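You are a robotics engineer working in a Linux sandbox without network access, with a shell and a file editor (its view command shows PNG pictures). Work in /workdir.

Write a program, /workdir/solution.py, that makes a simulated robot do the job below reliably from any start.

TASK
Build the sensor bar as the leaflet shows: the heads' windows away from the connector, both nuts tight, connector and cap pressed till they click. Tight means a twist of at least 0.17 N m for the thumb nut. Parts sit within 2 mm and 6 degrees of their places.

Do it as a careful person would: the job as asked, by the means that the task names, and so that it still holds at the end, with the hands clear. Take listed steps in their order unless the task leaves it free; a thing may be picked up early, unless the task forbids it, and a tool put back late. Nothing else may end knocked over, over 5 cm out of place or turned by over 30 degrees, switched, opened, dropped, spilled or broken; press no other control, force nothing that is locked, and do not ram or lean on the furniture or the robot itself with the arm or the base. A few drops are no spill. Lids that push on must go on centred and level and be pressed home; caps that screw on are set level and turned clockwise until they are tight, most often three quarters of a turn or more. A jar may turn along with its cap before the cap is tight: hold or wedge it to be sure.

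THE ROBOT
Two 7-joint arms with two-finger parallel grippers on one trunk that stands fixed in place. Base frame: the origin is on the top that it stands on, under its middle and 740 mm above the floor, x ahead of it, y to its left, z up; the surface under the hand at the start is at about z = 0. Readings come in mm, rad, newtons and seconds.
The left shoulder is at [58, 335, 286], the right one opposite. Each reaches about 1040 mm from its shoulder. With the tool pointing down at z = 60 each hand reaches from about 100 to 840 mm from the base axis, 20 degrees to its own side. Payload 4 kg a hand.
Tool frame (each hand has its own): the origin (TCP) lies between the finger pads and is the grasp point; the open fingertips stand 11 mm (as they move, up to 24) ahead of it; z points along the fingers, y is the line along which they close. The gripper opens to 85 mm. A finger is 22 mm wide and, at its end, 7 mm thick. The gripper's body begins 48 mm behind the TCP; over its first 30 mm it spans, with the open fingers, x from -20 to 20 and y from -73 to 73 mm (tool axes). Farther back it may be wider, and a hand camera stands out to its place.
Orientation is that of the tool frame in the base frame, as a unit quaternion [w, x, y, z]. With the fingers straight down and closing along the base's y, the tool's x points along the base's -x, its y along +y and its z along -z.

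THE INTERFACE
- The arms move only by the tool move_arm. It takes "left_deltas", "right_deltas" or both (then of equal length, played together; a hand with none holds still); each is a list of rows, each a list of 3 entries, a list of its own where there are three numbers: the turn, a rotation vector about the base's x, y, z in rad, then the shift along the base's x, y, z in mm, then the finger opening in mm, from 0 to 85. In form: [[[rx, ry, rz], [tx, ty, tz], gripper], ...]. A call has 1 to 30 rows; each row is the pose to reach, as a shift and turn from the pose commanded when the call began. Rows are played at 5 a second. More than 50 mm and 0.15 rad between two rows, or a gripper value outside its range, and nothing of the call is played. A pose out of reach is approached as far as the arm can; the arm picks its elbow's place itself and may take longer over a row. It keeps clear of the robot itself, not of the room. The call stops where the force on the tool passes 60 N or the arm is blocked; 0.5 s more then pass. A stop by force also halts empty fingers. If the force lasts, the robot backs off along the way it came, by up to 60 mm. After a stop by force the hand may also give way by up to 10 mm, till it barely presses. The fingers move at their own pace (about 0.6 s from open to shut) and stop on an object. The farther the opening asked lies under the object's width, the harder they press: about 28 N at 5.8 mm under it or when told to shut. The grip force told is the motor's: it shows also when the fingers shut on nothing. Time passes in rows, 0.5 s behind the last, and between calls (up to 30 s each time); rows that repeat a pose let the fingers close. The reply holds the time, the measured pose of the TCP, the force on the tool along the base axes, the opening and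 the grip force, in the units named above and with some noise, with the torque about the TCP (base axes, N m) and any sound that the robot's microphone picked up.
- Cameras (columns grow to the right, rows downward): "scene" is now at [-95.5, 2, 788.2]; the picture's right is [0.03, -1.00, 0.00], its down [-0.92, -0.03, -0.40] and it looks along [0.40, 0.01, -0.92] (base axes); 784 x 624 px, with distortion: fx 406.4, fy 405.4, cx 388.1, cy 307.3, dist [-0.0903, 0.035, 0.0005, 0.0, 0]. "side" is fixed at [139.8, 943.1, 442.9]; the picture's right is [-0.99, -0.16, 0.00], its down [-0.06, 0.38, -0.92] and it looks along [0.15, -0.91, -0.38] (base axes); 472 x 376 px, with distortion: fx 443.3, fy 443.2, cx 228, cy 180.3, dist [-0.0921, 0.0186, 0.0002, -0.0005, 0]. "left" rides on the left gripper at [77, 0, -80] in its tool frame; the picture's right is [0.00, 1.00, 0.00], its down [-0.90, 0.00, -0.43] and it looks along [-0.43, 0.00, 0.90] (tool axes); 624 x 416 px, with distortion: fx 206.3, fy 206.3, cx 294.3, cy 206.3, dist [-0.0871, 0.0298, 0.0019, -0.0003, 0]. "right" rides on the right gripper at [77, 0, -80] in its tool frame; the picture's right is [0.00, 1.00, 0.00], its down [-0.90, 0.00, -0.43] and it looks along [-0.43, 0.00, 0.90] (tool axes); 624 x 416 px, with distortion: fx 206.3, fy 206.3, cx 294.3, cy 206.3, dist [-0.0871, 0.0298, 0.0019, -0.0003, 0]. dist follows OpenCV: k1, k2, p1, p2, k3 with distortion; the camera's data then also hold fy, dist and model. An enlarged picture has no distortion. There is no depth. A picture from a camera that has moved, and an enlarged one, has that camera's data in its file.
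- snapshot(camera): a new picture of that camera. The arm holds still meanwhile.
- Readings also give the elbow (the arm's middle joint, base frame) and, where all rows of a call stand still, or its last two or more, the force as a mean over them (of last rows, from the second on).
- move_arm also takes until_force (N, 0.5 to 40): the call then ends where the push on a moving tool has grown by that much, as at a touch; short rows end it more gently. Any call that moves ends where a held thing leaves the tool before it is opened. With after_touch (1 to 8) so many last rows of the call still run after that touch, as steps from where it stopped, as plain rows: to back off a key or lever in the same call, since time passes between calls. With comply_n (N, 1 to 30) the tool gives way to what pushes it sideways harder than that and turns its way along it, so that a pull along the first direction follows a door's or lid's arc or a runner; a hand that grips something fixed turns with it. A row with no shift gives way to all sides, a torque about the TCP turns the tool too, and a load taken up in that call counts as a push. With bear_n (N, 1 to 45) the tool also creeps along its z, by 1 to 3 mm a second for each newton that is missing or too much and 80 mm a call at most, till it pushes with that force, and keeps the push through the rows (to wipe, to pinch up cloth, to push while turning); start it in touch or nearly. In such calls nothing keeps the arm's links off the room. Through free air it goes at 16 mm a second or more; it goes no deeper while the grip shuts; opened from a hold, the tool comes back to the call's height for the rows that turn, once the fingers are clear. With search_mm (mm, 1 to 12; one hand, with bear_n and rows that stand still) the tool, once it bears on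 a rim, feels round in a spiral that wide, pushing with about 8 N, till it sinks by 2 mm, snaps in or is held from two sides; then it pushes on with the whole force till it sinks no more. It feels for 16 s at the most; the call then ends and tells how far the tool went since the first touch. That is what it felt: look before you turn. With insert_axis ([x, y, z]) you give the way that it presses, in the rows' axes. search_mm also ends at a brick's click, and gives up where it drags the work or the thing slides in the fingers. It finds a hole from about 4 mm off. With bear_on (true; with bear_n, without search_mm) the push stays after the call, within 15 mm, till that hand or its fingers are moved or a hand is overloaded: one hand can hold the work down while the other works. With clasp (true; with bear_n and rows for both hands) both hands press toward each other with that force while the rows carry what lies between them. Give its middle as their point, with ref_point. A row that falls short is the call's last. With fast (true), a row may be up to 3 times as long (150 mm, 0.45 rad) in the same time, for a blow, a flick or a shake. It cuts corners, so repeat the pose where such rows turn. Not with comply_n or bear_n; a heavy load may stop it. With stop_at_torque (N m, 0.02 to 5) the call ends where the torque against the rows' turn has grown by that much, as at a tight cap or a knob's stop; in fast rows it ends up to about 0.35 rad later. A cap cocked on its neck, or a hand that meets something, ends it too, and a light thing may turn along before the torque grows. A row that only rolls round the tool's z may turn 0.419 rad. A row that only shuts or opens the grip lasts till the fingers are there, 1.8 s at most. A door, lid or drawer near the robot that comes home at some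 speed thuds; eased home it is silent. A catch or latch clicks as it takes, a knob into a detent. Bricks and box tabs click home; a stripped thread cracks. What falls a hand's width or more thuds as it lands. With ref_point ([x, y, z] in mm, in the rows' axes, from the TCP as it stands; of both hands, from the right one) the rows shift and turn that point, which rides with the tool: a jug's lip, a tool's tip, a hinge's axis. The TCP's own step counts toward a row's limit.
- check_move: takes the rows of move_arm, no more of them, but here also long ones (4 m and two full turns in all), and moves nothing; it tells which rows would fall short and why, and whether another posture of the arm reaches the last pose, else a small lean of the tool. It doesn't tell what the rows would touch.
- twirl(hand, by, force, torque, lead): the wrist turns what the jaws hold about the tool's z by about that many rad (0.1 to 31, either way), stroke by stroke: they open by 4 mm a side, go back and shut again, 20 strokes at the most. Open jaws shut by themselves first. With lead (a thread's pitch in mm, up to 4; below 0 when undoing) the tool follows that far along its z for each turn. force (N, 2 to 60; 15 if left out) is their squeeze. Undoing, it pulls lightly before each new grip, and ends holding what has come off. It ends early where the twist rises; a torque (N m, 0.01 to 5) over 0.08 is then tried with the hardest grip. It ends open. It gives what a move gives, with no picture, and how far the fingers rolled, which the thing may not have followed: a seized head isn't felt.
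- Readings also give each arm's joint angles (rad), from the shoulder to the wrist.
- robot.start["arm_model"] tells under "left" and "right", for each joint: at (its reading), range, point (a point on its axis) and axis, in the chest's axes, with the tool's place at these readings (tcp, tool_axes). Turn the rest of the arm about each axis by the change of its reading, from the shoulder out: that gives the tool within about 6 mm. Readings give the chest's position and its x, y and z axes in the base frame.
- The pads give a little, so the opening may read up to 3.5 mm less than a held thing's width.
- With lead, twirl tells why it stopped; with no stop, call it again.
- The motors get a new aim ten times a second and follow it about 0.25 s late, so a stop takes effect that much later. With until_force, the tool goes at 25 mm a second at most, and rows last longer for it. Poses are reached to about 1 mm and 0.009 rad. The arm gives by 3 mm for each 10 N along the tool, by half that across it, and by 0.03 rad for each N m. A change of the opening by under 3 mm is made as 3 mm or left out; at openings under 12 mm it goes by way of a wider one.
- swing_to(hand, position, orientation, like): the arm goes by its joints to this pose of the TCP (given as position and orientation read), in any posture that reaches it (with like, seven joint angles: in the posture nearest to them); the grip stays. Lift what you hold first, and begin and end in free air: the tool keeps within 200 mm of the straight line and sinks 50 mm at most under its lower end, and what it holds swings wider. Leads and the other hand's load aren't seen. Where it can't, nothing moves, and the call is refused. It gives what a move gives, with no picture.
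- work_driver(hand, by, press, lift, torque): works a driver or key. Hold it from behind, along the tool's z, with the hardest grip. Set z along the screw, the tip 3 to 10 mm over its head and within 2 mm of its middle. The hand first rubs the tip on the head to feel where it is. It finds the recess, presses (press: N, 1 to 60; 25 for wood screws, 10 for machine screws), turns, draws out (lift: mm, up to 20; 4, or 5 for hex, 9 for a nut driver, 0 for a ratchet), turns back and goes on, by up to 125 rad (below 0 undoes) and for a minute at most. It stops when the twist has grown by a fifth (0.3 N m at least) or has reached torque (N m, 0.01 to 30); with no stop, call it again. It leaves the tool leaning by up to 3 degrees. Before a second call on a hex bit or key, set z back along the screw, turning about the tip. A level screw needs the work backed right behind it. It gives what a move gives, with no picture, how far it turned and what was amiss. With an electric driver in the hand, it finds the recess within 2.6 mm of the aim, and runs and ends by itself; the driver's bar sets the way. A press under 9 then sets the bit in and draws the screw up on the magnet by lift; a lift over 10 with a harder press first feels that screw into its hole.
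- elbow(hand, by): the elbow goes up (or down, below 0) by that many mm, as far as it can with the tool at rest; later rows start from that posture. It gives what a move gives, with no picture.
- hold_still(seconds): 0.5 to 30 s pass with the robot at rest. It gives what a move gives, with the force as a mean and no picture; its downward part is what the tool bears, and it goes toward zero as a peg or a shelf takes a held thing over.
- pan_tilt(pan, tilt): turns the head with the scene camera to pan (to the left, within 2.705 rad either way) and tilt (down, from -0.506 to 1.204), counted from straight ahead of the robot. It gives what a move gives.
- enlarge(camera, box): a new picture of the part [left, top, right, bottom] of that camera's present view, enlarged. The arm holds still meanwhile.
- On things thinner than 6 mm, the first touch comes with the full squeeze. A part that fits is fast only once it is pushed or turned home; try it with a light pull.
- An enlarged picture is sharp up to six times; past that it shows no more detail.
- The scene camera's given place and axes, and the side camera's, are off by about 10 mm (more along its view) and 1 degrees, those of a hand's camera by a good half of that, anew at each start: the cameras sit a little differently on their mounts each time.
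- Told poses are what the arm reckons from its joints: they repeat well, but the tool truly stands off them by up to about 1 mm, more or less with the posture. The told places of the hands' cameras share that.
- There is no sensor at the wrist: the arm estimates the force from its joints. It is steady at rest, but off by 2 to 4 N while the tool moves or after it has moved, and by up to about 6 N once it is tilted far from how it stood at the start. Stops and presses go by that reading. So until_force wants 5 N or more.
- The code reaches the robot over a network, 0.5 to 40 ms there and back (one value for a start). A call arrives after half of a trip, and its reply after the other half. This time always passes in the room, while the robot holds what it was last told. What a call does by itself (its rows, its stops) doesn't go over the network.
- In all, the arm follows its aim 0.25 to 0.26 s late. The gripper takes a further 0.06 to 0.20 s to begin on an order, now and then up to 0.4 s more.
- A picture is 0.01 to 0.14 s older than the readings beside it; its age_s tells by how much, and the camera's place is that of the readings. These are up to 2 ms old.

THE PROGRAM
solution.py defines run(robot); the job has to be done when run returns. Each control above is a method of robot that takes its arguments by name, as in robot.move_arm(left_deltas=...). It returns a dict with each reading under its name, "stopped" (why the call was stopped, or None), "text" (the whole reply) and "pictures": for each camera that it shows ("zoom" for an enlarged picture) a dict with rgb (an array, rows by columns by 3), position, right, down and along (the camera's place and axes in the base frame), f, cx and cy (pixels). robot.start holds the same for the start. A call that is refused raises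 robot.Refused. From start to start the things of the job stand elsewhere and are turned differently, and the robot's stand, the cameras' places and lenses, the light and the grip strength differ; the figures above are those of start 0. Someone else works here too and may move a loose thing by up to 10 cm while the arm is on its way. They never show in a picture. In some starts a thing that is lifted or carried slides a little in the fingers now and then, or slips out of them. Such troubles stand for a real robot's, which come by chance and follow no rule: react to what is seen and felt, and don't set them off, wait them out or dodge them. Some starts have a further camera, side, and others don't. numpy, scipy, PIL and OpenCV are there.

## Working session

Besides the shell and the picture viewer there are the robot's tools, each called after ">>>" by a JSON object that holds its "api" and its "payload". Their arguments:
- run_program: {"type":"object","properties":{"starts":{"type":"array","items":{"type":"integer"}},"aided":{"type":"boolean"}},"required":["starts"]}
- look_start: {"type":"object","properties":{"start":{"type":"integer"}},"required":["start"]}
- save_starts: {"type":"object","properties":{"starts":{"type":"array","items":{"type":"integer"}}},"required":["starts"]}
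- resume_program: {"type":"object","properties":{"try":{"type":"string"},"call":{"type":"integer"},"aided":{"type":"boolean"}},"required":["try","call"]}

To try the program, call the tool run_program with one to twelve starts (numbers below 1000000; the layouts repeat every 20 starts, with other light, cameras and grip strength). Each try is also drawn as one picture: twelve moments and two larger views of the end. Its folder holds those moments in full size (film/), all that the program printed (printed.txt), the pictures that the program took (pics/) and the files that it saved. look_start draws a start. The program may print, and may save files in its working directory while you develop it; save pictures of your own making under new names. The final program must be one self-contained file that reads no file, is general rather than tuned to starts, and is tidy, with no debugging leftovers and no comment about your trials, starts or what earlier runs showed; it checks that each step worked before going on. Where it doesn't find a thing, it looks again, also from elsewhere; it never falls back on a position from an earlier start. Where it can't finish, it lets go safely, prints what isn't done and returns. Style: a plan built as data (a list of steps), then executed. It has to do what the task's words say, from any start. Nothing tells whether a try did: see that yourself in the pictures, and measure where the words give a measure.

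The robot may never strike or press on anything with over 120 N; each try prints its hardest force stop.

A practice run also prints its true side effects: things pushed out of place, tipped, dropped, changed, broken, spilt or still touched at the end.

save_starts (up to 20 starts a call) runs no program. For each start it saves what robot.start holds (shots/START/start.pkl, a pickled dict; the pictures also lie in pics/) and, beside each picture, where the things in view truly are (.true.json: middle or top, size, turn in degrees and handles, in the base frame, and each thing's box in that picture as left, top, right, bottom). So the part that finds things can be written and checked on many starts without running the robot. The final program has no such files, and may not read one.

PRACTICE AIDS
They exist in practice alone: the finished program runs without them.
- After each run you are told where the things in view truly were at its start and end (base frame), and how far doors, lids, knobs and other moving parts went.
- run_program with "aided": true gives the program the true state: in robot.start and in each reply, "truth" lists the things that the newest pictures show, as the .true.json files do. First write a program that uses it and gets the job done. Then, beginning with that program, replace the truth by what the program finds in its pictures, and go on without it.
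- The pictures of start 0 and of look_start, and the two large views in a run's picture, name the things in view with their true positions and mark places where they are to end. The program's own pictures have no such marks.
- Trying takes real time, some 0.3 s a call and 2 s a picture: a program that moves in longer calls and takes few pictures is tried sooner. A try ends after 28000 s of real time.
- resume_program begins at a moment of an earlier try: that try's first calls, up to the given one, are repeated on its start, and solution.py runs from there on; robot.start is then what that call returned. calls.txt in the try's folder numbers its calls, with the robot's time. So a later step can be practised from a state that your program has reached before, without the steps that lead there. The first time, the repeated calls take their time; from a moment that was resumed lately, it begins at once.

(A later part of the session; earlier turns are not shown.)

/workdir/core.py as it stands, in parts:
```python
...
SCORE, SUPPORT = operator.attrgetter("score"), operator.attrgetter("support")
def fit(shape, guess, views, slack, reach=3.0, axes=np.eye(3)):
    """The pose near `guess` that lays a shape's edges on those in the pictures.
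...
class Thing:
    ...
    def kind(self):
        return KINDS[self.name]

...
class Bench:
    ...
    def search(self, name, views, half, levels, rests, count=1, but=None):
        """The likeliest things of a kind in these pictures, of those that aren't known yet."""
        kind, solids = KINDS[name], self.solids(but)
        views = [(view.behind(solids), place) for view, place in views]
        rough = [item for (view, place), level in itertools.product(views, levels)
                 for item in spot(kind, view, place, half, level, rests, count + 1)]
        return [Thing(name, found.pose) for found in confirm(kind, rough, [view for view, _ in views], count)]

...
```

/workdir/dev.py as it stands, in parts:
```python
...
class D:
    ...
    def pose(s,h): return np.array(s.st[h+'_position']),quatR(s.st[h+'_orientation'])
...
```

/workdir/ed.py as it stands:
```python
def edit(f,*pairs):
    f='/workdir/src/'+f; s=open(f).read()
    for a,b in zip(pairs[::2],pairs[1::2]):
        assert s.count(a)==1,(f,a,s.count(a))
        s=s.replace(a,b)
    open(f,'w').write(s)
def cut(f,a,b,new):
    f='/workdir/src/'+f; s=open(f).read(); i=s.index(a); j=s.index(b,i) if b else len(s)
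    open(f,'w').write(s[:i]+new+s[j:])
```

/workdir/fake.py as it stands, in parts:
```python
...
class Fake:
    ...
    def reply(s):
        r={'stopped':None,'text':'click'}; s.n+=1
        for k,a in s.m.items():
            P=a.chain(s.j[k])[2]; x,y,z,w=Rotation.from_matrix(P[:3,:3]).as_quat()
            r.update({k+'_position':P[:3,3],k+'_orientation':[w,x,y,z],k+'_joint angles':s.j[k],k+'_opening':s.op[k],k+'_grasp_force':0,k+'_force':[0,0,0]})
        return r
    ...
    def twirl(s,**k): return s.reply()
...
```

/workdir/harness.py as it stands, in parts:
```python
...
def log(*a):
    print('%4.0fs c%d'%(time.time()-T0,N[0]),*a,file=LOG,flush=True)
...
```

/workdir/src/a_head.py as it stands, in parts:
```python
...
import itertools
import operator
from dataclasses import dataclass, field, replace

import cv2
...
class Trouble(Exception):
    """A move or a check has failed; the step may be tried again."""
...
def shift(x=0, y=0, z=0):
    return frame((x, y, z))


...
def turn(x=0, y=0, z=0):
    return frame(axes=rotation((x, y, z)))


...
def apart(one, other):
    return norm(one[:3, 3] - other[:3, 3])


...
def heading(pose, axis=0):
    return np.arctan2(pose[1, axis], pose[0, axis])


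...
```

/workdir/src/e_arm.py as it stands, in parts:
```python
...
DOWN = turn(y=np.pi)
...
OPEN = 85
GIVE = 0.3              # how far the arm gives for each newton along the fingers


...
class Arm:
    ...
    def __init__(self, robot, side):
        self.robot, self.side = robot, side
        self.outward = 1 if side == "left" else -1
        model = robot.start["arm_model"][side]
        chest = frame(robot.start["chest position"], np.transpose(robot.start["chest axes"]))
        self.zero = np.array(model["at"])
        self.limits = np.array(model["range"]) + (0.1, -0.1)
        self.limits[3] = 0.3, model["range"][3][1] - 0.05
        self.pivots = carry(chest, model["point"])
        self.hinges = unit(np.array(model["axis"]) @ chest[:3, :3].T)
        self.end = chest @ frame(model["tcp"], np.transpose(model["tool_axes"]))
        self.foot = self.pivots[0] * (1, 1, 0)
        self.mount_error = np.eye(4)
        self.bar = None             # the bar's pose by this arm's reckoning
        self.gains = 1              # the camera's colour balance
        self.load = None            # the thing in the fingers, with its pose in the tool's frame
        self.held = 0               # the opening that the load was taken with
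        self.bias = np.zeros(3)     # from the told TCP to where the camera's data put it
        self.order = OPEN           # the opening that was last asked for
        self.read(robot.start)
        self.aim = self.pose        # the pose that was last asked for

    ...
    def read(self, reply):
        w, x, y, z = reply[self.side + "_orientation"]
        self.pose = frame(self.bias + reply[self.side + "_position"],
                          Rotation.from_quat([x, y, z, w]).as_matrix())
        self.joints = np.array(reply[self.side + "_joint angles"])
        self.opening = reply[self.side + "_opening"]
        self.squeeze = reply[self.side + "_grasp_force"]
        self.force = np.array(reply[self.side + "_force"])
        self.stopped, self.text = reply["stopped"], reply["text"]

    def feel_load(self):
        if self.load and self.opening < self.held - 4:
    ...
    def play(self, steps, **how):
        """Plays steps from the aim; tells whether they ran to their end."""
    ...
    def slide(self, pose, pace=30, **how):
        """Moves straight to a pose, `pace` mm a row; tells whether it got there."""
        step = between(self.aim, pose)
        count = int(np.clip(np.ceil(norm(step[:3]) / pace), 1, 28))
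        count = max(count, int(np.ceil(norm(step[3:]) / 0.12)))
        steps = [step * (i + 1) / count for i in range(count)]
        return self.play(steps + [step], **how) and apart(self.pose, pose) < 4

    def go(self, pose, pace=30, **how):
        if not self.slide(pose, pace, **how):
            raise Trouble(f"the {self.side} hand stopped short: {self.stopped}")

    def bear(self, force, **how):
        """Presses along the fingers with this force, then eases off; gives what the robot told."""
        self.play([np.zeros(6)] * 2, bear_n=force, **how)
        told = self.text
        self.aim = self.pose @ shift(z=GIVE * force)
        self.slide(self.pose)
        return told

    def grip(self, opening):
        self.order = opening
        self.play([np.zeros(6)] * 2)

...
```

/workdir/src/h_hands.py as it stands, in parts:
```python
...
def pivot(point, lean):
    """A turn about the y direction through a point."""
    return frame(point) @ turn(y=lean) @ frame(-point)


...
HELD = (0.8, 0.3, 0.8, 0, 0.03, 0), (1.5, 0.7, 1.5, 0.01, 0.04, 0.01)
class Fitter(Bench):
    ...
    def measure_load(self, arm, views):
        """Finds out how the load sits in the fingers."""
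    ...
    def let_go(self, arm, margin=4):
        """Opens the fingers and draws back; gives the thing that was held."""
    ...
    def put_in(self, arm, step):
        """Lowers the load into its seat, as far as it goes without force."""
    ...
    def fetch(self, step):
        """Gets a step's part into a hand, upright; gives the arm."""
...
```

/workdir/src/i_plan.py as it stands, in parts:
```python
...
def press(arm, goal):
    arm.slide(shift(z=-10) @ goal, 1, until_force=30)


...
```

```bash
cd /workdir; cat src/h_hands.py src/i_plan.py; cat harness.py drv.py lg.sh build.sh
```

```text
# ---------------------------------------------------------------- grasps

@dataclass
class Grasp:
    tool: np.ndarray        # the tool's pose when the fingers have shut
    width: float
    lean_after: float       # the tool's lean when it sets the thing down again
    cost: float
    opening: float = 0

    def way_in(self):
        """Where the tool starts, and where it pauses to look."""
        near = self.tool @ shift(z=-35)
        return [shift(z=70) @ near, near]


def level_way(yaw):
    return np.array([np.cos(yaw), np.sin(yaw), 0])


def tool_at(tips, yaw, lean, width, offset=0):
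    """The tool with its fingertips' middle over a point, and their lower corner at its height."""
    lifted = shift(z=np.sin(abs(lean)) * FINGER + np.sin(lean) * -offset)
    return lifted @ above(tips, yaw, lean) @ shift(offset, 0, -fingertip(width))


def top_grasps(thing, leans):
    """Grasps from above, which leave a thing lying the way it does."""
    kind, points = thing.kind, thing.shape.points
    if thing.upright:
        base, tips, first, spacing = thing.pose, (0, 0, kind.hold[0]), 0, 180
    else:
        base, tips, spacing = np.eye(4), np.r_[thing.middle[:2], thing.level + 1.5], 90
        first = heading(thing.pose, 2 * (thing.pose[2, 2] > -0.7))
    if kind.repeat == 0 and abs(thing.pose[2, 2]) > 0.7:
        spacing = 15
    for yaw, lean, offset in itertools.product(first + np.arange(0, 360, spacing) * DEG,
                                               np.array(leans) * DEG, kind.offsets):
        width = kind.hold[1] if thing.upright else np.ptp(points @ level_way(yaw + 90 * DEG))
        yield Grasp(base @ tool_at(tips, yaw, lean, width, offset), width, lean,
                    0.4 * abs(offset + 12 * lean) + 12 * abs(lean))


def tipping_grasps(thing):
    """Slanting grasps that tip a thing by a quarter turn toward standing upright."""
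    kind, points, lying = thing.kind, thing.shape.points, thing.pose[2, 2] > -0.7
    height = kind.tipping[0] if lying else min(kind.tipping[0], 0)
    aheads = [heading(thing.pose, 2) + np.pi] if lying else (
        heading(thing.pose) + np.arange(0, 360, 180 if kind.repeat else 30) * DEG)
    for ahead, lean in itertools.product(aheads, np.array([55, 50, 45, -35, -40, -45]) * DEG):
        way = level_way(ahead)
        width = np.ptp(points @ level_way(ahead + 90 * DEG))
        if lying and not kind.repeat:
            width = kind.tipping[1]
        tips = thing.middle + way * (((points - thing.middle) @ way).max() - height - FINGER * np.cos(lean))
        tips[2] = thing.level + 1
        yield Grasp(tool_at(tips, ahead + np.pi * (lean > 0), lean, width), width,
                    lean - np.sign(lean) * 90 * DEG, 20 * min(abs(lean - 55 * DEG), abs(lean + 25 * DEG)))


def pivot(point, lean):
    """A turn about the y direction through a point."""
    return frame(point) @ turn(y=lean) @ frame(-point)


def squared(thing, axis):
    """A thing's pose, turned about its middle till it lies flush against a plane across this axis."""
    normal = thing.pose[axis, :3]
    flat = thing.kind.repeat or abs(normal[2]) > 0.7
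    face = thing.pose[:3, :3] @ unit(normal * (abs(normal) == abs(normal).max() if flat else (1, 1, 0)))
    spin = unit(np.cross(face, np.eye(3)[axis])) * np.arccos(min(1, face[axis]))
    return nudge(frame(thing.middle), np.r_[0, 0, 0, spin]) @ frame(-thing.middle) @ thing.pose


def landing(arm, lean):
    """The poses of the load and the tool when it is set down at the origin with about this lean."""
    load = arm.load
    rest = squared(replace(load, pose=above((0, 0, 0), 0, lean) @ load.pose), 2)
    rest = load.kind.lying(frame(axes=rest[:3, :3]))
    tool = rest @ inv(load.pose)
    return rest, shift(z=max(0, 0.8 - carry(tool, hand_points(arm.opening)[0])[:, 2].min())) @ tool


# ---------------------------------------------------------------- handling

# How unsure the pose of a small and of a long thing in the fingers is, in the tool's axes.
HELD = (0.8, 0.3, 0.8, 0, 0.03, 0), (1.5, 0.7, 1.5, 0.01, 0.04, 0.01)


class Fitter(Bench):
    """Takes things up and puts them in their places."""

    def passages(self, room, poses, hand):
        """Postures at the first pose from which the tool can move on through the others."""
        for start in room.arm.postures(poses[0]):
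            joints = start
            for pose in poses:
                joints = room.arm.solve(pose, joints)
                if joints is None or room.spare(joints, hand) < 0:
                    break
            else:
                yield start

    def roomy(self, thing, grasps, arm):
        """The grasps that have room, each as far open as fits, the best first."""
        room, options = self.room(arm, thing), []
        for grasp in grasps:
            for margin in (5, 2.5):
                opening = grasp.width + 2 * margin
                gap = min(room.gap(carry(grasp.tool, points), needs)
                          for points, needs in map(hand_points, (opening, grasp.width)))
                if gap > 0:
                    failures = sum(angle_between(grasp.tool, tool) < 0.5 for tool in thing.failed)
                    cost = grasp.cost - margin - min(gap, 4) + angle_between(grasp.tool, arm.pose)
                    options.append(replace(grasp, opening=opening, cost=cost + 6 * failures))
                    break
        return sorted(options, key=lambda grasp: grasp.cost)

    def find_grasp(self, thing, arms, grasps):
        """The best of these grasps that one of the arms can make: arm, grasp, first posture; or None."""
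        grasps = self.roomy(thing, grasps, arms[0]) if arms else []
        for arm in arms:
            room = self.room(arm, thing)
            for grasp in grasps:
                poses = grasp.way_in() + [grasp.tool, shift(z=60) @ grasp.tool]
                for joints in self.passages(room, poses, hand_points(grasp.opening)):
                    return arm, grasp, joints
        return None

    def onward_grasp(self, thing, placers):
        """A grasp that takes an upright thing to the bar, or that tips any other."""
        arms = self.nearest_arms(thing.middle)
        if thing.upright:
            return self.find_grasp(thing, [arm for arm in arms if arm in placers], top_grasps(thing, [0]))
        return self.find_grasp(thing, arms, tipping_grasps(thing))

    def take(self, thing, arm, grasp, joints):
        """Takes a thing up."""
        thing.failed.append(grasp.tool)
        arm.grip(grasp.opening)
        self.enter(arm, [joints])
        views = [arm.look(around(thing.shape, 12))]
        arm.go(grasp.way_in()[1], until_force=12)
        views.append(arm.look(around(thing.shape, 12)))
        found = refine(thing, [view.behind(self.solids(thing)) for view in views[1 - thing.kind.long:]])
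        if found.score < 0.3:
            raise Trouble(f"the {thing.name} isn't where it was")
        tool = found.pose @ inv(thing.pose) @ grasp.tool
        arm.go(tool @ shift(z=-22), until_force=8)
        arm.go(tool, 4, until_force=8)
        arm.grip(0)
        if not -4.5 < arm.opening - grasp.width < 2.5:
            raise Trouble(f"the fingers have missed the {thing.name}")
        self.things.remove(thing)
        arm.load = Thing(thing.name, inv(arm.pose) @ found.pose, thing.failed[:-1])
        arm.load.pose = shift(y=-arm.load.middle[1]) @ squared(arm.load, 1)
        arm.held = arm.opening
        arm.go(shift(z=15) @ arm.aim, 8)

    def view_load(self, arm):
        return arm.look(carry(arm.pose, around(arm.load.shape, 12)))

    def measure_load(self, arm, views):
        """Finds out how the load sits in the fingers."""
        load, tool = arm.load, views[0].tool
        slides = sorted(itertools.product((0, -5, 5), (0, 4, 8), (0, -0.2, 0.2, -0.4, 0.4)), key=norm)
        for guesses in slides[:1], slides:
            found = max((fit(load.kind.shape, tool @ shift(x, 0, z) @ pivot(load.middle, lean) @ load.pose,
                             views, HELD[load.kind.long], 3, tool[:3, :3]) for x, z, lean in guesses), key=SUPPORT)
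            if found.score > 0.45:
                break
        if found.score < 0.3:
            raise Trouble(f"the {load.name} isn't seen in the fingers")
        load.pose = inv(tool) @ found.pose

    def let_go(self, arm, margin=4):
        """Opens the fingers and draws back; gives the thing that was held."""
        thing = replace(arm.load, pose=arm.pose @ arm.load.pose)
        arm.load = None
        self.things.insert(0, thing)
        arm.grip(arm.held + 2 + 2 * margin)
        arm.go(arm.aim @ shift(z=-30), 10)
        arm.go(shift(z=60) @ arm.aim)
        return thing

    def free_places(self, arm, tool):
        """Frames on the bare bench with room all round, the handiest for this tool pose first."""
        grid = np.array([(x, self.bar[1, 3] + y, 6) for x in range(120, 541, 30) for y in range(-540, 541, 30)])
        strain = np.array([abs(norm(grid[:, :2] - one.foot[:2], axis=1) - 440) for one in self.arms])
        costs = 0.1 * strain[self.arms.index(arm)] + 0.04 * norm(grid - arm.pose[:3, 3], axis=1)
        solids, places = self.solids(), []
        for yaw in np.arange(0, 360, 30) * DEG:
            line = grid[:, None] + np.outer(np.linspace(-0.5, 0.5, 9), arm.load.kind.size * level_way(yaw))
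            free = np.min([solid.distance(line.reshape(-1, 3)) for solid in solids], 0).reshape(-1, 9).min(1)
            total = costs + 12 * angle_between(turn(z=yaw) @ tool, arm.pose) - 0.6 * np.minimum(free, 75)
            places += [(cost, shift(x, y) @ turn(z=yaw)) for cost, (x, y, _) in zip(total[free > 30], grid[free > 30])]
        return [place for _, place in sorted(places, key=operator.itemgetter(0))]

    def set_aside(self, arm, lean, placers):
        """Sets the load down on the bare bench, with the tool at this lean, where it is easy to take."""
        room, options = self.room(arm), []
        rest, tool = landing(arm, lean)
        back = tool @ shift(z=-30)
        for place in self.free_places(arm, tool):
            if sum(apart(place, other) < 70 for other, _ in options) < 2:
                poses = [place @ pose for pose in (shift(z=50) @ tool, tool, back, shift(z=60) @ back)]
                joints = next(self.passages(room, poses, hand_points(arm.opening + 10)), None)
                if joints is not None and self.onward_grasp(Thing(arm.load.name, place @ rest), placers):
                    options.append((place, joints))
            if len(options) == 8:
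                break
        options.sort(key=lambda option: arm.effort(option[1]) // 1)
        place = options[self.convey(arm, [joints for _, joints in options])][0]
        self.measure_load(arm, [self.view_load(arm)])
        rest, tool = landing(arm, lean)
        arm.go(shift(z=10) @ place @ tool, 10, until_force=8)
        arm.slide(shift(z=-0.6) @ place @ tool, 2, until_force=5)
        self.let_go(arm).pose = place @ rest

    # at the bar

    def placers(self, step):
        """The arms that reach a step's seat."""
        tips = carry(self.bar @ step.seat, (0, 0, KINDS[step.name].hold[0] + 24))
        return [arm for arm in self.arms if all(
            any(True for _ in arm.postures(above(tips + (0, 0, rise), heading(self.bar) + yaw)))
            for rise in (0, 110) for yaw in (0, np.pi))]

    def measure_bar(self, arm, views, but=None):
        """Finds out where the bar stands by this arm's reckoning."""
        if arm.load:
            views = [view.behind(arm.load.shape.moved(view.tool).solids) for view in views]
        found = fit(self.built(but), arm.bar, views, (1.5, 1.5, 1, 0.003, 0.003, 0.005), 2.5)
        if found.score < 0.3:
            raise Trouble("the bar isn't seen")
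        arm.bar = found.pose

    def view_seat(self, arm, step, high):
        """Views of the whole bar, and close up of a seat with what is up to this high over it."""
        kind = KINDS[step.name]
        end = np.sign(carry(inv(self.bar) @ arm.pose, CAMERA[:3, 3])[0]) * STUDS[1]
        close = area((end, 0), (35, 35), 0, high) if kind.long else area((0, 0), (24, 24), 0, high)
        return [arm.look(carry(self.bar @ step.seat, close)),
                arm.look(carry(self.bar, area((15, 0), (140, 45), 0, 60)))]

    def approach(self, arm, step):
        """Carries the load to over its seat, or beside it if it would hide the bar; gives the seat."""
        load, room = arm.load, self.room(arm)
        if not load.kind.repeat:
            load.pose = load.pose @ turn(z=-heading(DOWN @ load.pose))
        seats = [step.seat @ turn(z=yaw * DEG) for yaw in range(0, 360, load.kind.repeat or 180)]
        seats.sort(key=lambda seat: -(seat @ inv(load.pose))[0, 0] * step.seat[0, 3])
        options = []
        for seat, aside in itertools.product(seats, (-55, 55) if load.kind.long else (0,)):
            poses = [arm.bar @ shift(0, y, step.rise + z) @ seat @ inv(load.pose)
                     for y, z in ((aside, 25), (0, 12), (0, 4))]
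            options += [(seat, joints) for joints in itertools.islice(
                self.passages(room, poses, hand_points(arm.opening)), 2)]
        if not step.seat[0, 3]:
            options.sort(key=lambda option: arm.effort(option[1]))
        return options[self.convey(arm, [joints for _, joints in options])][0]

    def line_up(self, arm, step):
        """Brings the load exactly over its seat; gives the tool's pose that seats it."""
        load, seat = arm.load, self.approach(arm, step)
        high = step.rise + 12 + load.kind.shape.points[:, 2].max()
        views = self.view_seat(arm, step, high) if load.kind.long else [self.view_load(arm)]
        self.measure_load(arm, views)
        if load.kind.long:
            self.measure_bar(arm, views)
        goal = arm.bar @ seat @ inv(load.pose)
        arm.go(shift(z=step.rise + 12) @ goal, 15, until_force=8)
        for _ in range(4):
            views = self.view_seat(arm, step, high)
            self.measure_load(arm, views)
            self.measure_bar(arm, views)
            last, goal = goal, arm.bar @ seat @ inv(load.pose)
            arm.go(shift(z=step.rise + 12) @ goal)
            if apart(last, goal) < 1.5 and angle_between(last, goal) < 0.02:
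                break
        return goal

    def put_in(self, arm, step):
        """Lowers the load into its seat, as far as it goes without force."""
        for _ in range(3):
            goal = self.line_up(arm, step)
            arm.go(shift(z=step.rise + 4) @ goal, 4, until_force=8)
            arm.slide(shift(z=step.stop - 1) @ goal, 2, until_force=8)
            if arm.pose[2, 3] - goal[2, 3] > step.stop + 1.5:
                arm.bear(10, search_mm=2)
            if arm.pose[2, 3] - goal[2, 3] < step.stop + 1.5:
                return goal
            arm.go(shift(z=step.rise + 15) @ goal, 10)
        raise Trouble(f"the {step.name} doesn't go in")

    def sits(self, arm, step, views):
        """Whether the pictures show a step's part in its place."""
        self.measure_bar(arm, [view.behind(step.shape.moved(arm.bar).solids) for view in views], step)
        bar = arm.bar
        views = [view.behind(self.built(step).moved(bar).solids) for view in views]
        found = fit(KINDS[step.name].shape, bar @ step.seat, views, (1.5, 1.5, 1.5, 0.04, 0.04, 0.04), 3)
        miss = between(bar @ step.seat, found.pose)
        return found.score > 0.3 and max(norm(miss[:2]), abs(miss[2])) < 1.8 and norm(miss[3:]) < 5 * DEG

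    def fetch(self, step):
        """Gets a step's part into a hand, upright; gives the arm."""
        placers = self.placers(step)
        for _ in range(5):
            thing = self.locate(step.name)
            onward = self.onward_grasp(thing, placers)
            found = onward or self.find_grasp(thing, self.nearest_arms(thing.middle),
                                              top_grasps(thing, [0, 15, -15, 30, -30]))
            if not found:
                raise Trouble(f"no hand can get at the {step.name}")
            arm, grasp, joints = found
            self.take(thing, arm, grasp, joints)
            if onward and thing.upright:
                return arm
            self.set_aside(arm, grasp.lean_after, placers)
        raise Trouble(f"the {step.name} won't come to hand")

    def do(self, step):
        arm = self.fetch(step)
        goal = self.put_in(arm, step)
        if step.finish:
            step.finish(arm, goal)
        thing = self.let_go(arm)
        if not self.sits(arm, step, self.view_seat(arm, step, thing.kind.shape.points[:, 2].max())):
            raise Trouble(f"the {step.name} doesn't sit in its place")
        self.things.remove(thing)
        self.done.append(step)

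    def recover(self):
        """After a failure: empties the hands and lifts them clear."""
        for arm in self.arms:
            load = arm.load
            if load and arm.opening > arm.held - 4:
                self.set_aside(arm, 0, [arm])
            elif load:
                arm.load = None
                self.things.insert(0, replace(load, pose=flattened(arm.pose @ load.pose)))
            if arm not in self.parked:
                arm.grip(min(OPEN, max(arm.opening + 6, 30)))
                arm.slide(shift(z=max(0, 130 - arm.pose[2, 3])) @ arm.aim, 15, until_force=15)


# ---------------------------------------------------------------- the job

def press(arm, goal):
    arm.slide(shift(z=-10) @ goal, 1, until_force=30)


def screw(arm, goal):
    arm.read(arm.robot.twirl(hand=arm.side, by=31, force=15, torque=0.25, lead=1))


@dataclass(eq=False)
class Step:
    name: str               # the part
    seat: np.ndarray        # its place in the bar's frame
    entry: float            # the height at which it meets what guides it there
    stop: float = 0         # how far over its seat it comes to rest by itself
    finish: object = None   # what takes it the rest of the way

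    @property
    def rise(self):
        return self.entry - self.seat[2, 3]

    @property
    def shape(self):
        return KINDS[self.name].shape.moved(self.seat)


PLAN = [
    Step("board", shift(0, 0, BASE_TOP), STUD_TOP),
    *[Step("head", shift(x, 0, 26), 29) for x in POCKETS],
    Step("connector", shift(SOCKET, 0, 12.7), 21, 4, press),
    Step("baffle", shift(0, 0, 21), STUD_TOP),
    *[Step(f"{colour} lens", shift(x, 0, 39), 45)
      for colour, x in zip(("red", "green", "yellow", "purple"), SEATS)],
    Step("cover", shift(0, 0, 45), STUD_TOP),
    *[Step("nut", shift(x, 0, 53), STUD_TOP, 5, screw) for x in STUDS],
    Step("cap", shift(SOCKET, 0, 29), 41, 6, press),
]
"""dev only: logging, checkpoints"""
import sys,os,time,pickle,traceback
import core
from dbg import *
LOG=None; T0=time.time(); N=[0]; ROB=None
def log(*a):
    print('%4.0fs c%d'%(time.time()-T0,N[0]),*a,file=LOG,flush=True)
class Rob:
    def __init__(s,r,start=None): s.r=r; s.start=start or r.start; s.Refused=r.Refused; s.truth=None
    def __getattr__(s,n):
        f=getattr(s.r,n)
        def call(**k):
            N[0]+=1
            try: r=f(**k)
            except s.Refused as e: log('   REFUSED',n,e); raise
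            if 'truth' in r and r['truth']: s.truth=r['truth']
            if n in('move_arm','swing_to','twirl','hold_still'):
                side=k.get('hand') or ('left' if 'left_deltas' in k else 'right')
                how={a:b for a,b in k.items() if 'deltas' not in a and a not in('hand','position','orientation','like')}
                t=r['text']; extra=[l for l in t.split('\n') if not l.startswith(('left','right','chest','head','clock'))]
                log('     ',n,side,how or '',np.array(r[side+'_position']),'F',np.array(r[side+'_force']),'op',r[side+'_opening'],'t',r['clock'],r['stopped'] or '',' | '.join(extra)[:600] if (n=='twirl' or r['stopped'] or 'sound' in t or 'click' in t or 'thud' in t) else '')
            return r
        return call
K=[0]
def wrap(cls,name,show=None):
    f=getattr(cls,name)
    def g(self,*a,**k):
        try: r=f(self,*a,**k)
        except Trouble as e: log('!!',name,e); raise
        if show: log(name,show(self,r,*a))
        return r
    setattr(cls,name,g)
_fit=core.fit; LAST=[]
def fit2(shape,guess,views,*a,**k):
    r=_fit(shape,guess,views,*a,**k); caller=sys._getframe(1).f_code.co_name
    if caller=='<genexpr>': caller=sys._getframe(2).f_code.co_name
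    if caller in('bears_out','refine','measure_load','measure_bar','sits'):
        d=between(guess,r.pose); K[0]+=1
        log('   fit',K[0],caller,'score %.2f sup %.2f'%(r.score,r.support),d[:3],d[3:]/DEG)
        if K[0]<600 and caller!='bears_out': cv2.imwrite('fit_%03d_%s.jpg'%(K[0],caller),np.hstack([cv2.resize(draw(v,shape,r.pose,n=500 if len(shape.solids)>3 else 150),(624,414)) for v in views]))
    return r
core.fit=fit2
wrap(Bench,'update',lambda s,r,t,v,*a:f'{t.name} {r} {pp(t.pose)}')
wrap(Bench,'search',lambda s,r,n,*a:f'{n} '+'; '.join(pp(t.pose) for t in r))
wrap(Bench,'calibrate',lambda s,r,arm,*a:f'{arm.side} {arm.mount_error[:3,3]} {pp(s.bar)}')
wrap(Fitter,'take',lambda s,r,t,arm,g,j:f'{t.name} {arm.side} {pp(g.tool)} w {g.width:.1f} op {g.opening:.1f} cost {g.cost:.1f}')
wrap(Fitter,'measure_load',lambda s,r,arm,v:pp(DOWN@arm.load.pose))
wrap(Fitter,'put_in',lambda s,r,arm,st:f'{st.name} over goal {between(r,arm.pose)[:3]}')
for n in('set_aside','locate','line_up'): wrap(Fitter,n)
def save(b,tag):
    r=b.robot; b.robot=None
    for a in b.arms: a.robot=None
    pickle.dump((b,r.start,N[0]),open(f'state_{tag}.pkl','wb')); b.robot=r
    for a in b.arms: a.robot=r
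    log('== saved',tag)
def begin(robot,state=None):
    global LOG
    LOG=open('log.txt','w')
    if not state: return Fitter(Rob(robot))
    b,st,N[0]=pickle.load(open(state,'rb')); b.robot=Rob(robot,st)
    for a in b.arms: a.robot=b.robot
    pass
    b.done=[min((p for p in PLAN if p.name==d.name),key=lambda p:apart(p.seat,d.seat)) for d in b.done]
    return b
import sys
state=sys.argv[1] if len(sys.argv)>1 and sys.argv[1]!='-' else None
last=int(sys.argv[2]) if len(sys.argv)>2 else 99
open('/workdir/solution.py','w').write(f'''import sys; sys.path.insert(0,'/workdir')
from harness import *
def run(robot):
    b=begin(robot,{state!r})
    try:
        if b.bar is None: b.survey(); save(b,0)
        for i,step in enumerate(PLAN):
            if step in b.done or i>{last}: continue
            for k in range(3):
                log('STEP',i,step.name)
                try: b.do(step); save(b,i+1); break
                except Trouble as e:
                    print(i,e); log('TROUBLE',e)
                    if 'slipped' not in str(e): return
                    b.recover()
    except Exception as e:
        log(traceback.format_exc()); print(repr(e))
''')
if state:
    import pickle,core; print('call',pickle.load(open(state,'rb'))[2])
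#!/bin/bash
# lg.sh RUN [all]
f=$(ls -d /workdir/runs/$1*/log.txt | head -1)
if [ -z "$2" ]; then grep -v "^ *[0-9]*s c[0-9]*       " $f; else cat $f; fi | sed -E 's/^ *[0-9]+s //; s/  +/ /g; s/the force on the tool changed by as much as was asked; the commanded pose now lies on the row.s line, as far along as the tool got/TOUCH/g' | cut -c1-${W:-200}
#!/bin/bash
cd /workdir; cat src/[a-z]_*.py > core.py
```

```bash
cd /workdir; sed -n 55,110p src/f_room.py; sed -n 1,25p src/g_bench.py; cat ed.py; cat fake.py; ls runs
```

```text
        for lean, bend in detours:
            aside = np.array([0, lean, 0, bend, 0, -lean - bend, 0])
            stops = [start + (goal - start) * share + aside for share in (0.15, 0.85)]
            stops = [np.clip(stop, *self.arm.limits.T) for stop in stops] if aside.any() else []
            stops = [start] + stops + [goal]
            if all(self.spare(joints, hand, 12) > floor for a, b in zip(stops, stops[1:])
                   for joints in np.linspace(a, b, int(norm(b - a) / 0.07) + 2)[1:]):
                return [hop for a, b in zip(stops, stops[1:]) for hop in self.hops(a, b)]
        return None

    def lowest(self, pose, hand, air):
        """The pose at the least height at which the hand has this much air all round."""
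        pose = shift(z=air + 3 - carry(pose, hand[0])[:, 2].min()) @ pose
        while pose[2, 3] < 300 and self.gap(carry(pose, hand[0]), hand[1] + air) < 0:
            pose = shift(z=5) @ pose
        return pose

    def skim(self, start, goal, bow, hand, air):
        """Postures from over start to over goal that keep the hand low over the bench; or None.

        bow: what is added to the joint angles halfway.
        """
        def way(count):
            return np.linspace(start, goal, count) + np.outer(np.sin(np.linspace(0, np.pi, count)), bow)

        track = [carry(self.arm.chain(joints)[2], hand[0]) for joints in way(7)]
        line = way(4 * int(norm(np.diff(track, axis=0), axis=2).max(1).sum() / 130) + 5)
        poses = [self.lowest(self.arm.chain(joints)[2], hand, air) for joints in line]
        heights = maximum_filter([pose[2, 3] for pose in poses], 7, mode="nearest")
        stops = [self.arm.solve(shift(z=height - pose[2, 3]) @ pose, joints)
                 for joints, pose, height in list(zip(line, poses, heights))[::4]]
        if any(stop is None for stop in stops):
            return None
        floor = min(0, self.spare(stops[0], hand, air / 2) - 1)
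        clear = all(self.spare(joints, hand, air / 2) > floor
                    for a, b in zip(stops, stops[1:]) for joints in np.linspace(a, b, 5))
        return stops if clear else None

    def hops(self, start, goal):
        """Splits a way in joint space into hops that each run nearly straight."""
        middle = (start + goal) / 2
        a, m, b = (self.arm.chain(joints)[2][:3, 3] for joints in (start, middle, goal))
        if norm(m - (a + b) / 2) < 90 and m[2] > min(a[2], b[2]) - 25:
            return [goal]
        return self.hops(start, middle) + self.hops(middle, goal)


def rest_posture(arm):
    """Folded out to its own side, where it hides nothing and is in no one's way."""
    return np.array([-1.95, 0.3, 0, 1.75, 0, np.pi - 2.05, 0.4 * arm.outward])



# ---------------------------------------------------------------- the bench and what is on it

def hand_eye(views, sightings, guess):
    """A camera's mount error, the pose of the jig that it saw, and how well they agree (mm).

    sightings: for each view, the jig's pose as it was seen there.
    """
    marks = oblong(256, 56, 17, 15)[::2]

    def unpack(state):
        return nudge(np.eye(4), state[:6]), nudge(guess, np.r_[state[6:8], 0, 0, 0, state[8]])

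    def misses(state):
        mount, pose = unpack(state)
        found = []
        for view, seen in zip(views, sightings):
            a, b = (carry(inv(camera) @ thing, marks) for camera, thing in
                    ((view.told @ mount, pose), (view.pose, seen)))
            found.append(a[:, :2] - b[:, :2] * a[:, 2:] / b[:, 2:])
        return np.r_[np.ravel(found), state[:6] * (0.02, 0.02, 0.02, 10, 10, 10)]

    best = least_squares(misses, np.zeros(9), loss="soft_l1", f_scale=0.4)
    return *unpack(best.x), np.sqrt(np.mean(best.fun[:-6] ** 2))
def edit(f,*pairs):
    f='/workdir/src/'+f; s=open(f).read()
    for a,b in zip(pairs[::2],pairs[1::2]):
        assert s.count(a)==1,(f,a,s.count(a))
        s=s.replace(a,b)
    open(f,'w').write(s)
def cut(f,a,b,new):
    f='/workdir/src/'+f; s=open(f).read(); i=s.index(a); j=s.index(b,i) if b else len(s)
    open(f,'w').write(s[:i]+new+s[j:])
"""offline kinematic stand-in for planning tests"""
import core,sys,traceback
from data import *
cv2.setNumThreads(1)
class Fake:
    class Refused(Exception): pass
    def __init__(s,start):
        s.start=start; s.m={k:Arm(s,k) for k in('left','right')}; s.j={k:a.joints for k,a in s.m.items()}; s.op={k:85 for k in s.m}; s.w=0; s.n=0; s.trace=[]
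        for k,a in s.m.items(): s.start[k+'_position']=list(a.chain(a.joints)[2][:3,3])
    def reply(s):
        r={'stopped':None,'text':'click'}; s.n+=1
        for k,a in s.m.items():
            P=a.chain(s.j[k])[2]; x,y,z,w=Rotation.from_matrix(P[:3,:3]).as_quat()
            r.update({k+'_position':P[:3,3],k+'_orientation':[w,x,y,z],k+'_joint angles':s.j[k],k+'_opening':s.op[k],k+'_grasp_force':0,k+'_force':[0,0,0]})
        return r
    def swing_to(s,hand,position,orientation,like): s.j[hand]=np.array(like); s.trace.append(position); return s.reply()
    def twirl(s,**k): return s.reply()
    def move_arm(s,left_deltas=None,right_deltas=None,**k):
        side='left' if left_deltas else 'right'; a=s.m[side]; P=a.chain(s.j[side])[2]
        for r,t,g in left_deltas or right_deltas:
            lim=a.limits; a.limits=lim+(-.08,.08); j=a.solve(nudge(P,np.r_[t,r]),s.j[side]); a.limits=lim
            if j is None: print('   fake: unreachable',side,P[:3,3],t); break
            s.j[side]=j; s.op[side]=g if g>0 else s.w
        return s.reply()
class Dummy:
    def behind(s,x): return s
    def shows(s,p): return np.zeros(1)
Arm.look=lambda s,p: Dummy()
core.refine=lambda t,v,reach=4: Fit(t.pose,1,1)
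class Sim(Fitter):
    def update(s,t,v): return True
    def measure_load(s,a,v): pass
    def measure_bar(s,*a): pass
    def sits(s,*a): return True
    def take(s,t,a,g,j):
        s.robot.w=g.width; s.notes.append(f"{t.name[:4]}:{a.side[0]}{np.arccos(-g.tool[2,2])/DEG:.0f}"); super().take(t,a,g,j); s.robot.trace=[]
    def convey(s,a,g):
        s.robot.trace=[]; r=super().convey(a,g); z=max(p[2] for p in s.robot.trace)-28
        if z>85: s.notes.append('HIGH%d'%z)
        return r
def make(n):
    st=pickle.load(open(f'shots/{n}/start.pkl','rb')); b=Sim(Fake(st)); b.notes=[]
    d=pickle.load(open(RUNS[n]+'/data.pkl','rb')); b.bar=d['cal']['left'][1]
    for a in b.arms: a.bar=b.bar
    T=truths(n); l=[t for t in T if t['name']=='leaflet']
    b.leaflet=LEAFLET.moved(shift(*l[0]['centre'][:2])@turn(z=l[0]['yaw']*DEG)@shift(y=-96.5) if l else flattened(d['leaflet'])).solids
    for k,kind in KINDS.items():
        if k=='tray':
            h=[t for t in T if t['name']=='sensor head'][0]; c=true_of(n,k)[0]; b.things.append(Thing(k,shift(*c[:2])@turn(z=h['yaw']*DEG))); continue
        for t in T:
            if t['name']==NAMES.get(k,k):
                rest=turn(y=np.pi/2) if t['tilt']>45 else UPRIGHT
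                b.things.append(Thing(k,shift(*t['centre'][:2],kind.level)@turn(z=t['yaw']*DEG)@kind.lying(rest)))
                if kind.long and kind.level: b.racks+=RACK.moved(b.things[-1].pose@shift(kind.middle[0])).solids
    for a in b.arms: b.park(a)
    return b
if __name__=='__main__':
  for n in map(int,sys.argv[1:]):
    t=time.time(); b=make(n)
    for step in PLAN:
        try: b.do(step)
        except Trouble as e:
            b.notes.append(f'\n   !!{step.name}: {e} {[f.name for f in traceback.extract_tb(e.__traceback__)][2:]}\n')
            for a in b.arms:
                a.load=None
                if a not in b.parked: a.slide(shift(z=80)@a.aim)
            b.things=[t for t in b.things if t is not next((t for t in b.things if t.name==step.name),None)]; b.done.append(step)
    print(n,'%.0fs'%(time.time()-t),b.robot.n,' '.join(x for x in b.notes),flush=True)
001_start0
003_start0
004_start0
005_start0
006_start0
007_start4
008_start0
008_start7
009_start20
009_start27
010_start40
010_start41
010_start42
010_start43
010_start44
010_start45
010_start46
010_start47
010_start48
010_start49
011_start50
011_start51
011_start52
011_start53
011_start54
011_start55
011_start56
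011_start57
011_start58
011_start59
012_start0
013_start0
014_start0
014_start1
015_start1
016_start1
017_start1
018_start1
019_start1
020_start1
021_start1
```

```bash
cd /workdir; W=420 ./lg.sh 020 all | tail -40; echo; cat runs/021*/printed.txt | cut -c1-400 | tail -40
```

```text
c288 update connector False [480. 274.25 0. ] yaw 150.4 tilt 0.0
c289 search connector [479.98 276.12 0. ] yaw 1.8 tilt 0.0
c289 fit 15 bears_out score 0.66 sup 1.02 [ 0.02 -0.01 0.39] [ 0.09 -0.04 1.51]
c289 update connector True [479.98 276.12 0. ] yaw 1.8 tilt 0.0
c289 fit 16 refine score 0.66 sup 1.02 [ 0.02 -0.01 0.39] [ 0.09 -0.04 1.51]
c289 fit 17 refine score 0.66 sup 1.03 [-0.01 -0.51 1.44] [ 0.85 -0.02 1.14]
c290 move_arm left [479.9 246.2 116.3] F [-0.7 2. 1. ] op 21.5 t 550.0 
c291 swing_to left [479.7 276. 143.9] F [0.2 2.5 0.9] op 21.5 t 551.2 
c293 move_arm left {'until_force': 12} [480.4 276.2 73.4] F [-0.4 1.9 2.2] op 21.5 t 554.7 
c294 fit 18 refine score 0.66 sup 1.03 [ 0.19 -0.19 0.39] [ 0.09 -0.05 -2.76]
c294 fit 19 refine score 0.67 sup 1.04 [-0.01 -0.36 1.21] [ 0.78 0.05 -3.6 ]
c295 move_arm left {'until_force': 8} [479.8 275.9 61.1] F [-0.6 0.9 2.8] op 21.5 t 556.3 
c296 move_arm left {'until_force': 8} [480.3 275.7 39.2] F [0.2 2.6 0.1] op 21.5 t 558.2 
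c297 move_arm left [480.3 275.7 39.1] F [0.2 2.5 0.1] op 11.9 t 559.5 
c298 move_arm left [480.6 275.6 54.4] F [0.9 1.6 0.7] op 11.9 t 560.7 
c298 take connector left [479.98 276.12 38.68] yaw -88.2 tilt 180.0 w 12.0 op 22.0 cost -9.0
c299 move_arm left [480.2 275.7 55.1] F [0. 2. 0.7] op 11.9 t 561.8 
c300 swing_to left [459. 157.1 70.5] F [ 0.1 0.4 -1.1] op 11.9 t 563.3 
c301 swing_to left [403.8 46.2 105.2] F [0.5 2.7 0. ] op 11.9 t 564.9 
c302 swing_to left [316.4 -45.4 104.3] F [ 0.2 -0.1 -0.6] op 11.9 t 566.4 
c303 fit 20 measure_load score 0.58 sup 0.53 [ 0.04 0.28 -0.14] [ 0.19 0. -0. ]
c303 measure_load [ 0.63 -0.04 -38.47] yaw -0.0 tilt 0.3
c304 move_arm left {'until_force': 8} [317.1 -45.7 72.1] F [-0.1 0.4 -0.1] op 11.9 t 568.6 
c306 fit 21 measure_load score 0.75 sup 0.83 [ 0.12 0.69 -2.18] [-2.17 -0.01 0. ]
c306 measure_load [ 1.33 -0.16 -40.64] yaw -0.0 tilt 1.9
c306 fit 22 measure_bar score 0.74 sup 0.79 [ 0.19 0.95 -0.28] [ 0.09 0. -0.08]
c307 move_arm left [316.9 -46.7 73.8] F [1.3 0.6 0.2] op 11.9 t 570.1 
c309 fit 23 measure_load score 0.76 sup 0.85 [ 0.03 0.05 -0.2 ] [-0.45 -0. 0. ]
c309 measure_load [ 1.38 -0.19 -40.84] yaw -0.0 tilt 2.3
c309 fit 24 measure_bar score 0.72 sup 0.79 [-0.3 -0.32 -0.03] [-0.02 0.01 0.03]
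c310 move_arm left [317. -46.7 74.1] F [1.4 0.6 0.2] op 11.9 t 571.6 
c311 move_arm left {'until_force': 8} [316.2 -47.4 66.5] F [-0.1 1.6 1.1] op 11.9 t 572.9 
c312 move_arm left {'until_force': 8} [316.7 -47.6 59.5] F [-0.9 4.3 7.4] op 11.9 t 574.7 
c313 move_arm left {'bear_n': 10, 'search_mm': 2} [316.2 -47. 53. ] F [-1.5 1.8 8.3] op 11.9 t 591.4 
c314 move_arm left [316. -46.8 53. ] F [ 1.6 -0.4 3.2] op 11.9 t 592.3 
c314 put_in connector over goal [-0.4 0.52 -0.43]
c315 move_arm left {'until_force': 30} [315.9 -46.7 51.6] F [-2.3 5.6 18.5] op 11.9 t 595.1 
c316 move_arm left [315.8 -46.6 51.6] F [0.1 2.1 2.2] op 22.0 t 596.6 
c317 move_arm left [315.9 -47.9 73.5] F [0.1 2.3 0.4] op 21.5 t 598.0 
c317 TROUBLE the left hand stopped short: None

['stopped', 'text', 'clock', 'left_position', 'left_orientation', 'left_force', 'left_moment', 'left_opening', 'left_grasp_force', 'left_joint angles', 'left_elbow', 'right_position', 'right_orientation', 'right_force', 'right_moment', 'right_opening', 'right_grasp_force', 'right_joint angles', 'right_elbow', "left joints allow a turn about the tool's z of", 'chest position', 'chest axes', 'head p
[315.6, -46.7, 51.8] [0.6, 1.8, 11.4] 11.9 23.9 593.5 None || ['heard: snap']
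[315.7, -46.7, 51.7] [-1.7, 3.4, 17.8] 11.9 24.1 594.6 None || []
[315.7, -46.7, 51.7] [-1.0, 4.4, 21.8] 11.9 23.7 595.7 None || []
[316.1, -46.2, 50.7] [-1.6, 5.9, 24.7] 11.9 23.8 596.8 None || []
[316.1, -46.0, 50.3] [-2.3, 8.2, 30.4] 11.9 24.2 598.0 None || []
[316.2, -46.0, 50.2] [-3.3, 8.5, 36.3] 11.9 23.7 599.1 None || []
[316.3, -46.1, 50.1] [-3.2, 8.3, 36.0] 11.9 23.8 600.6 None || []
[316.3, -46.3, 50.1] [-2.4, 6.8, 30.2] 11.9 23.8 601.8 None || []
[316.4, -46.3, 50.2] [-1.4, 5.3, 23.9] 11.9 23.6 602.9 None || []
[316.4, -46.3, 50.2] [-0.4, 3.8, 17.8] 11.9 23.5 604.0 None || []
[316.4, -46.3, 50.2] [0.6, 2.0, 11.5] 11.9 23.6 605.1 None || []
```

```bash
cd /workdir; cat > /tmp/e1.py <<'EOF'
from ed import *
edit('e_arm.py',
'''GIVE = 0.3              # how far the arm gives for each newton along the fingers
''','''GIVE = 0.4              # how far the arm gives for each newton along the fingers
''',
'''        self.held = 0               # the opening that the load was taken with
''','''        self.held = 0               # the opening that the load was taken with
        self.taken = None           # the load's pose as it was taken, or has slid to
        self.clicked = False        # whether something has been heard to snap in
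''',
'''        self.stopped, self.text = reply["stopped"], reply["text"]
''','''        self.stopped, self.text = reply["stopped"], reply["text"]
        self.clicked |= bool(re.search(r"heard:.*(snap|click)", self.text))
''')
cut('e_arm.py','    def go(self','    def grip(','''    def go(self, pose, pace=30, **how):
        if not (self.slide(pose, pace, **how) or not self.stopped and self.slide(pose, pace, **how)):
            raise Trouble(f"the {self.side} hand stopped short: {self.stopped}")

    def bear(self, force, **how):
        """Presses along the fingers with this force, then eases off."""
        self.play([np.zeros(6)] * 2, bear_n=force, **how)
        self.aim = self.pose @ shift(z=GIVE * max(0, -self.force @ self.pose[:3, 2] - 2))
        self.slide(self.pose)

''')
edit('a_head.py','import operator\n','import operator\nimport re\n')
edit('h_hands.py',
'HELD = (0.8, 0.3, 0.8, 0, 0.03, 0), (1.5, 0.7, 1.5, 0.01, 0.04, 0.01)','HELD = (0.3, 0.2, 1, 0, 0.012, 0), (1.5, 0.7, 1.5, 0.01, 0.04, 0.01)',
'''        arm.held = arm.opening
''','''        if thing.upright and not thing.kind.repeat:
            arm.load.pose = arm.load.pose @ turn(z=-heading(DOWN @ arm.load.pose))
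        arm.held, arm.taken = arm.opening, arm.load.pose
''',
'''        if not load.kind.repeat:
            load.pose = load.pose @ turn(z=-heading(DOWN @ load.pose))
''','')
cut('h_hands.py','    def measure_load(','    def let_go(','''    def measure_load(self, arm, views):
        """Finds out how the load sits in the fingers."""
        load, tool = arm.load, views[0].tool
        views = views if load.kind.long else views[:1]
        slides = sorted(itertools.product((0, -5, 5), (0, 4, 8), (0, -0.2, 0.2, -0.4, 0.4)), key=norm)
        for guesses, slack in (slides[:1], HELD[load.kind.long]), (slides, HELD[True]):
            found = max((fit(load.kind.shape, tool @ shift(x, 0, z) @ pivot(load.middle, lean) @ arm.taken,
                             views, slack, 3, tool[:3, :3]) for x, z, lean in guesses), key=SUPPORT)
            if found.score > 0.45:
                break
        if found.score < 0.3:
            raise Trouble(f"the {load.name} isn't seen in the fingers")
        load.pose = inv(tool) @ found.pose
        if load.kind.long or apart(load.pose, arm.taken) > 2:
            arm.taken = load.pose

''')
edit('h_hands.py','''        arm = self.fetch(step)
        goal = self.put_in(arm, step)
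        if step.finish:
            step.finish(arm, goal)
''','''        arm = self.fetch(step)
        arm.clicked = False
        self.put_in(arm, step)
        if step.finish:
            step.finish(arm)
''')
cut('i_plan.py','def press(','@dataclass','''def press(arm):
    """Presses the load home till it clicks."""
    for force in (18, 26, 36):
        if not arm.clicked:
            arm.bear(force)
    if not arm.clicked:
        raise Trouble(f"the {arm.load.name} doesn't click")


def screw(arm):
    """Turns the load down its thread till it is tight."""
    for _ in range(3):
        arm.read(arm.robot.twirl(hand=arm.side, by=31, force=15, torque=0.25, lead=1))
        arm.aim = arm.pose
        if arm.stopped:
            break


''')
EOF
python3 /tmp/e1.py; ./build.sh
python3 - <<'EOF'
s=open('/workdir/harness.py').read()
s=s.replace("""if (n=='twirl' or r['stopped'] or 'sound' in t or 'click' in t or 'thud' in t) else ''""","""if (n=='twirl' or r['stopped'] or 'heard' in t) else ''""")
s=s.replace("""                log('     ',n,side""","""                if n=='twirl': log('twirl',t.replace('\\n',' | '))
                if 'heard' in t: log('HEARD',[l for l in t.split('\\n') if 'heard' in l])
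                log('     ',n,side""")
s=s.replace("    for a in b.arms: a.robot=b.robot\n    pass\n","    for a in b.arms:\n        a.robot=b.robot\n        for k,v in dict(clicked=False,taken=None).items(): a.__dict__.setdefault(k,v)\n")
open('/workdir/harness.py','w').write(s)
EOF
python3 drv.py /workdir/runs/019_start1/state_5.pkl
```

```text
call 261
```

>>> {"api": "resume_program", "payload": {"try": "019_start1", "call": 261}}

```text
start 1: the program ran to its end; ended at 682 s after 117 calls; force stops 0; side effects: none; picture: runs/022_start1/film.png
truly, at the start (base frame, mm): circuit board middle [317.0, 358.0, 17.0], turned -110.0 degrees; light baffle middle [507.0, 415.0, 12.0], turned -166.0 degrees; cover plate middle [243.0, 389.0, 16.0], turned -110.0 degrees; sensor head middle [180.0, -170.0, 24.0], turned -98.0 degrees; red lens middle [397.0, -53.0, 8.0], turned -117.0 degrees; sensor head middle [173.0, -219.0, 24.0], turned -98.0 degrees; green lens middle [169.0, -77.0, 8.0], turned 89.0 degrees; sensor head middle [165.0, -269.0, 24.0], turned -98.0 degrees; yellow lens middle [469.0, -350.0, 8.0], turned -18.0 degrees; sensor head middle [158.0, -318.0, 24.0], turned -98.0 degrees; purple lens middle [328.0, -436.0, 8.0], turned -130.0 degrees; thumb nut middle [213.0, 92.0, 7.0], turned -139.0 degrees; thumb nut middle [435.0, 57.0, 7.0], turned 10.0 degrees; round connector middle [415.0, -1.0, 10.0], turned -125.0 degrees; connector cap middle [447.0, -240.0, 7.0], turned -8.0 degrees; leaflet middle [598.0, -63.0, 133.0], turned -98.0 degrees
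truly, at the end (base frame, mm): circuit board middle [315.0, 50.0, 24.0], turned -90.0 degrees; light baffle middle [315.0, 65.0, 33.0], turned -90.0 degrees; cover plate middle [243.0, 389.0, 16.0], turned -110.0 degrees; sensor head middle [315.0, 79.0, 31.0], turned -89.0 degrees; red lens middle [315.0, 120.0, 48.0], turned 110.0 degrees; sensor head middle [315.0, 115.0, 31.0], turned -90.0 degrees; green lens middle [169.0, -77.0, 8.0], turned 89.0 degrees; sensor head middle [315.0, 43.0, 31.0], turned -90.0 degrees; yellow lens middle [469.0, -350.0, 8.0], turned -18.0 degrees; sensor head middle [315.0, 7.0, 31.0], turned -90.0 degrees; purple lens middle [328.0, -436.0, 8.0], turned -130.0 degrees; thumb nut middle [213.0, 92.0, 7.0], turned -139.0 degrees; thumb nut middle [435.0, 57.0, 7.0], turned 10.0 degrees; round connector middle [316.0, -46.0, 26.0], turned -177.0 degrees; connector cap middle [447.0, -240.0, 7.0], turned -8.0 degrees; bar base middle [315.0, 50.0, 34.0], turned -90.0 degrees
7 the red lens doesn't sit in its place
```

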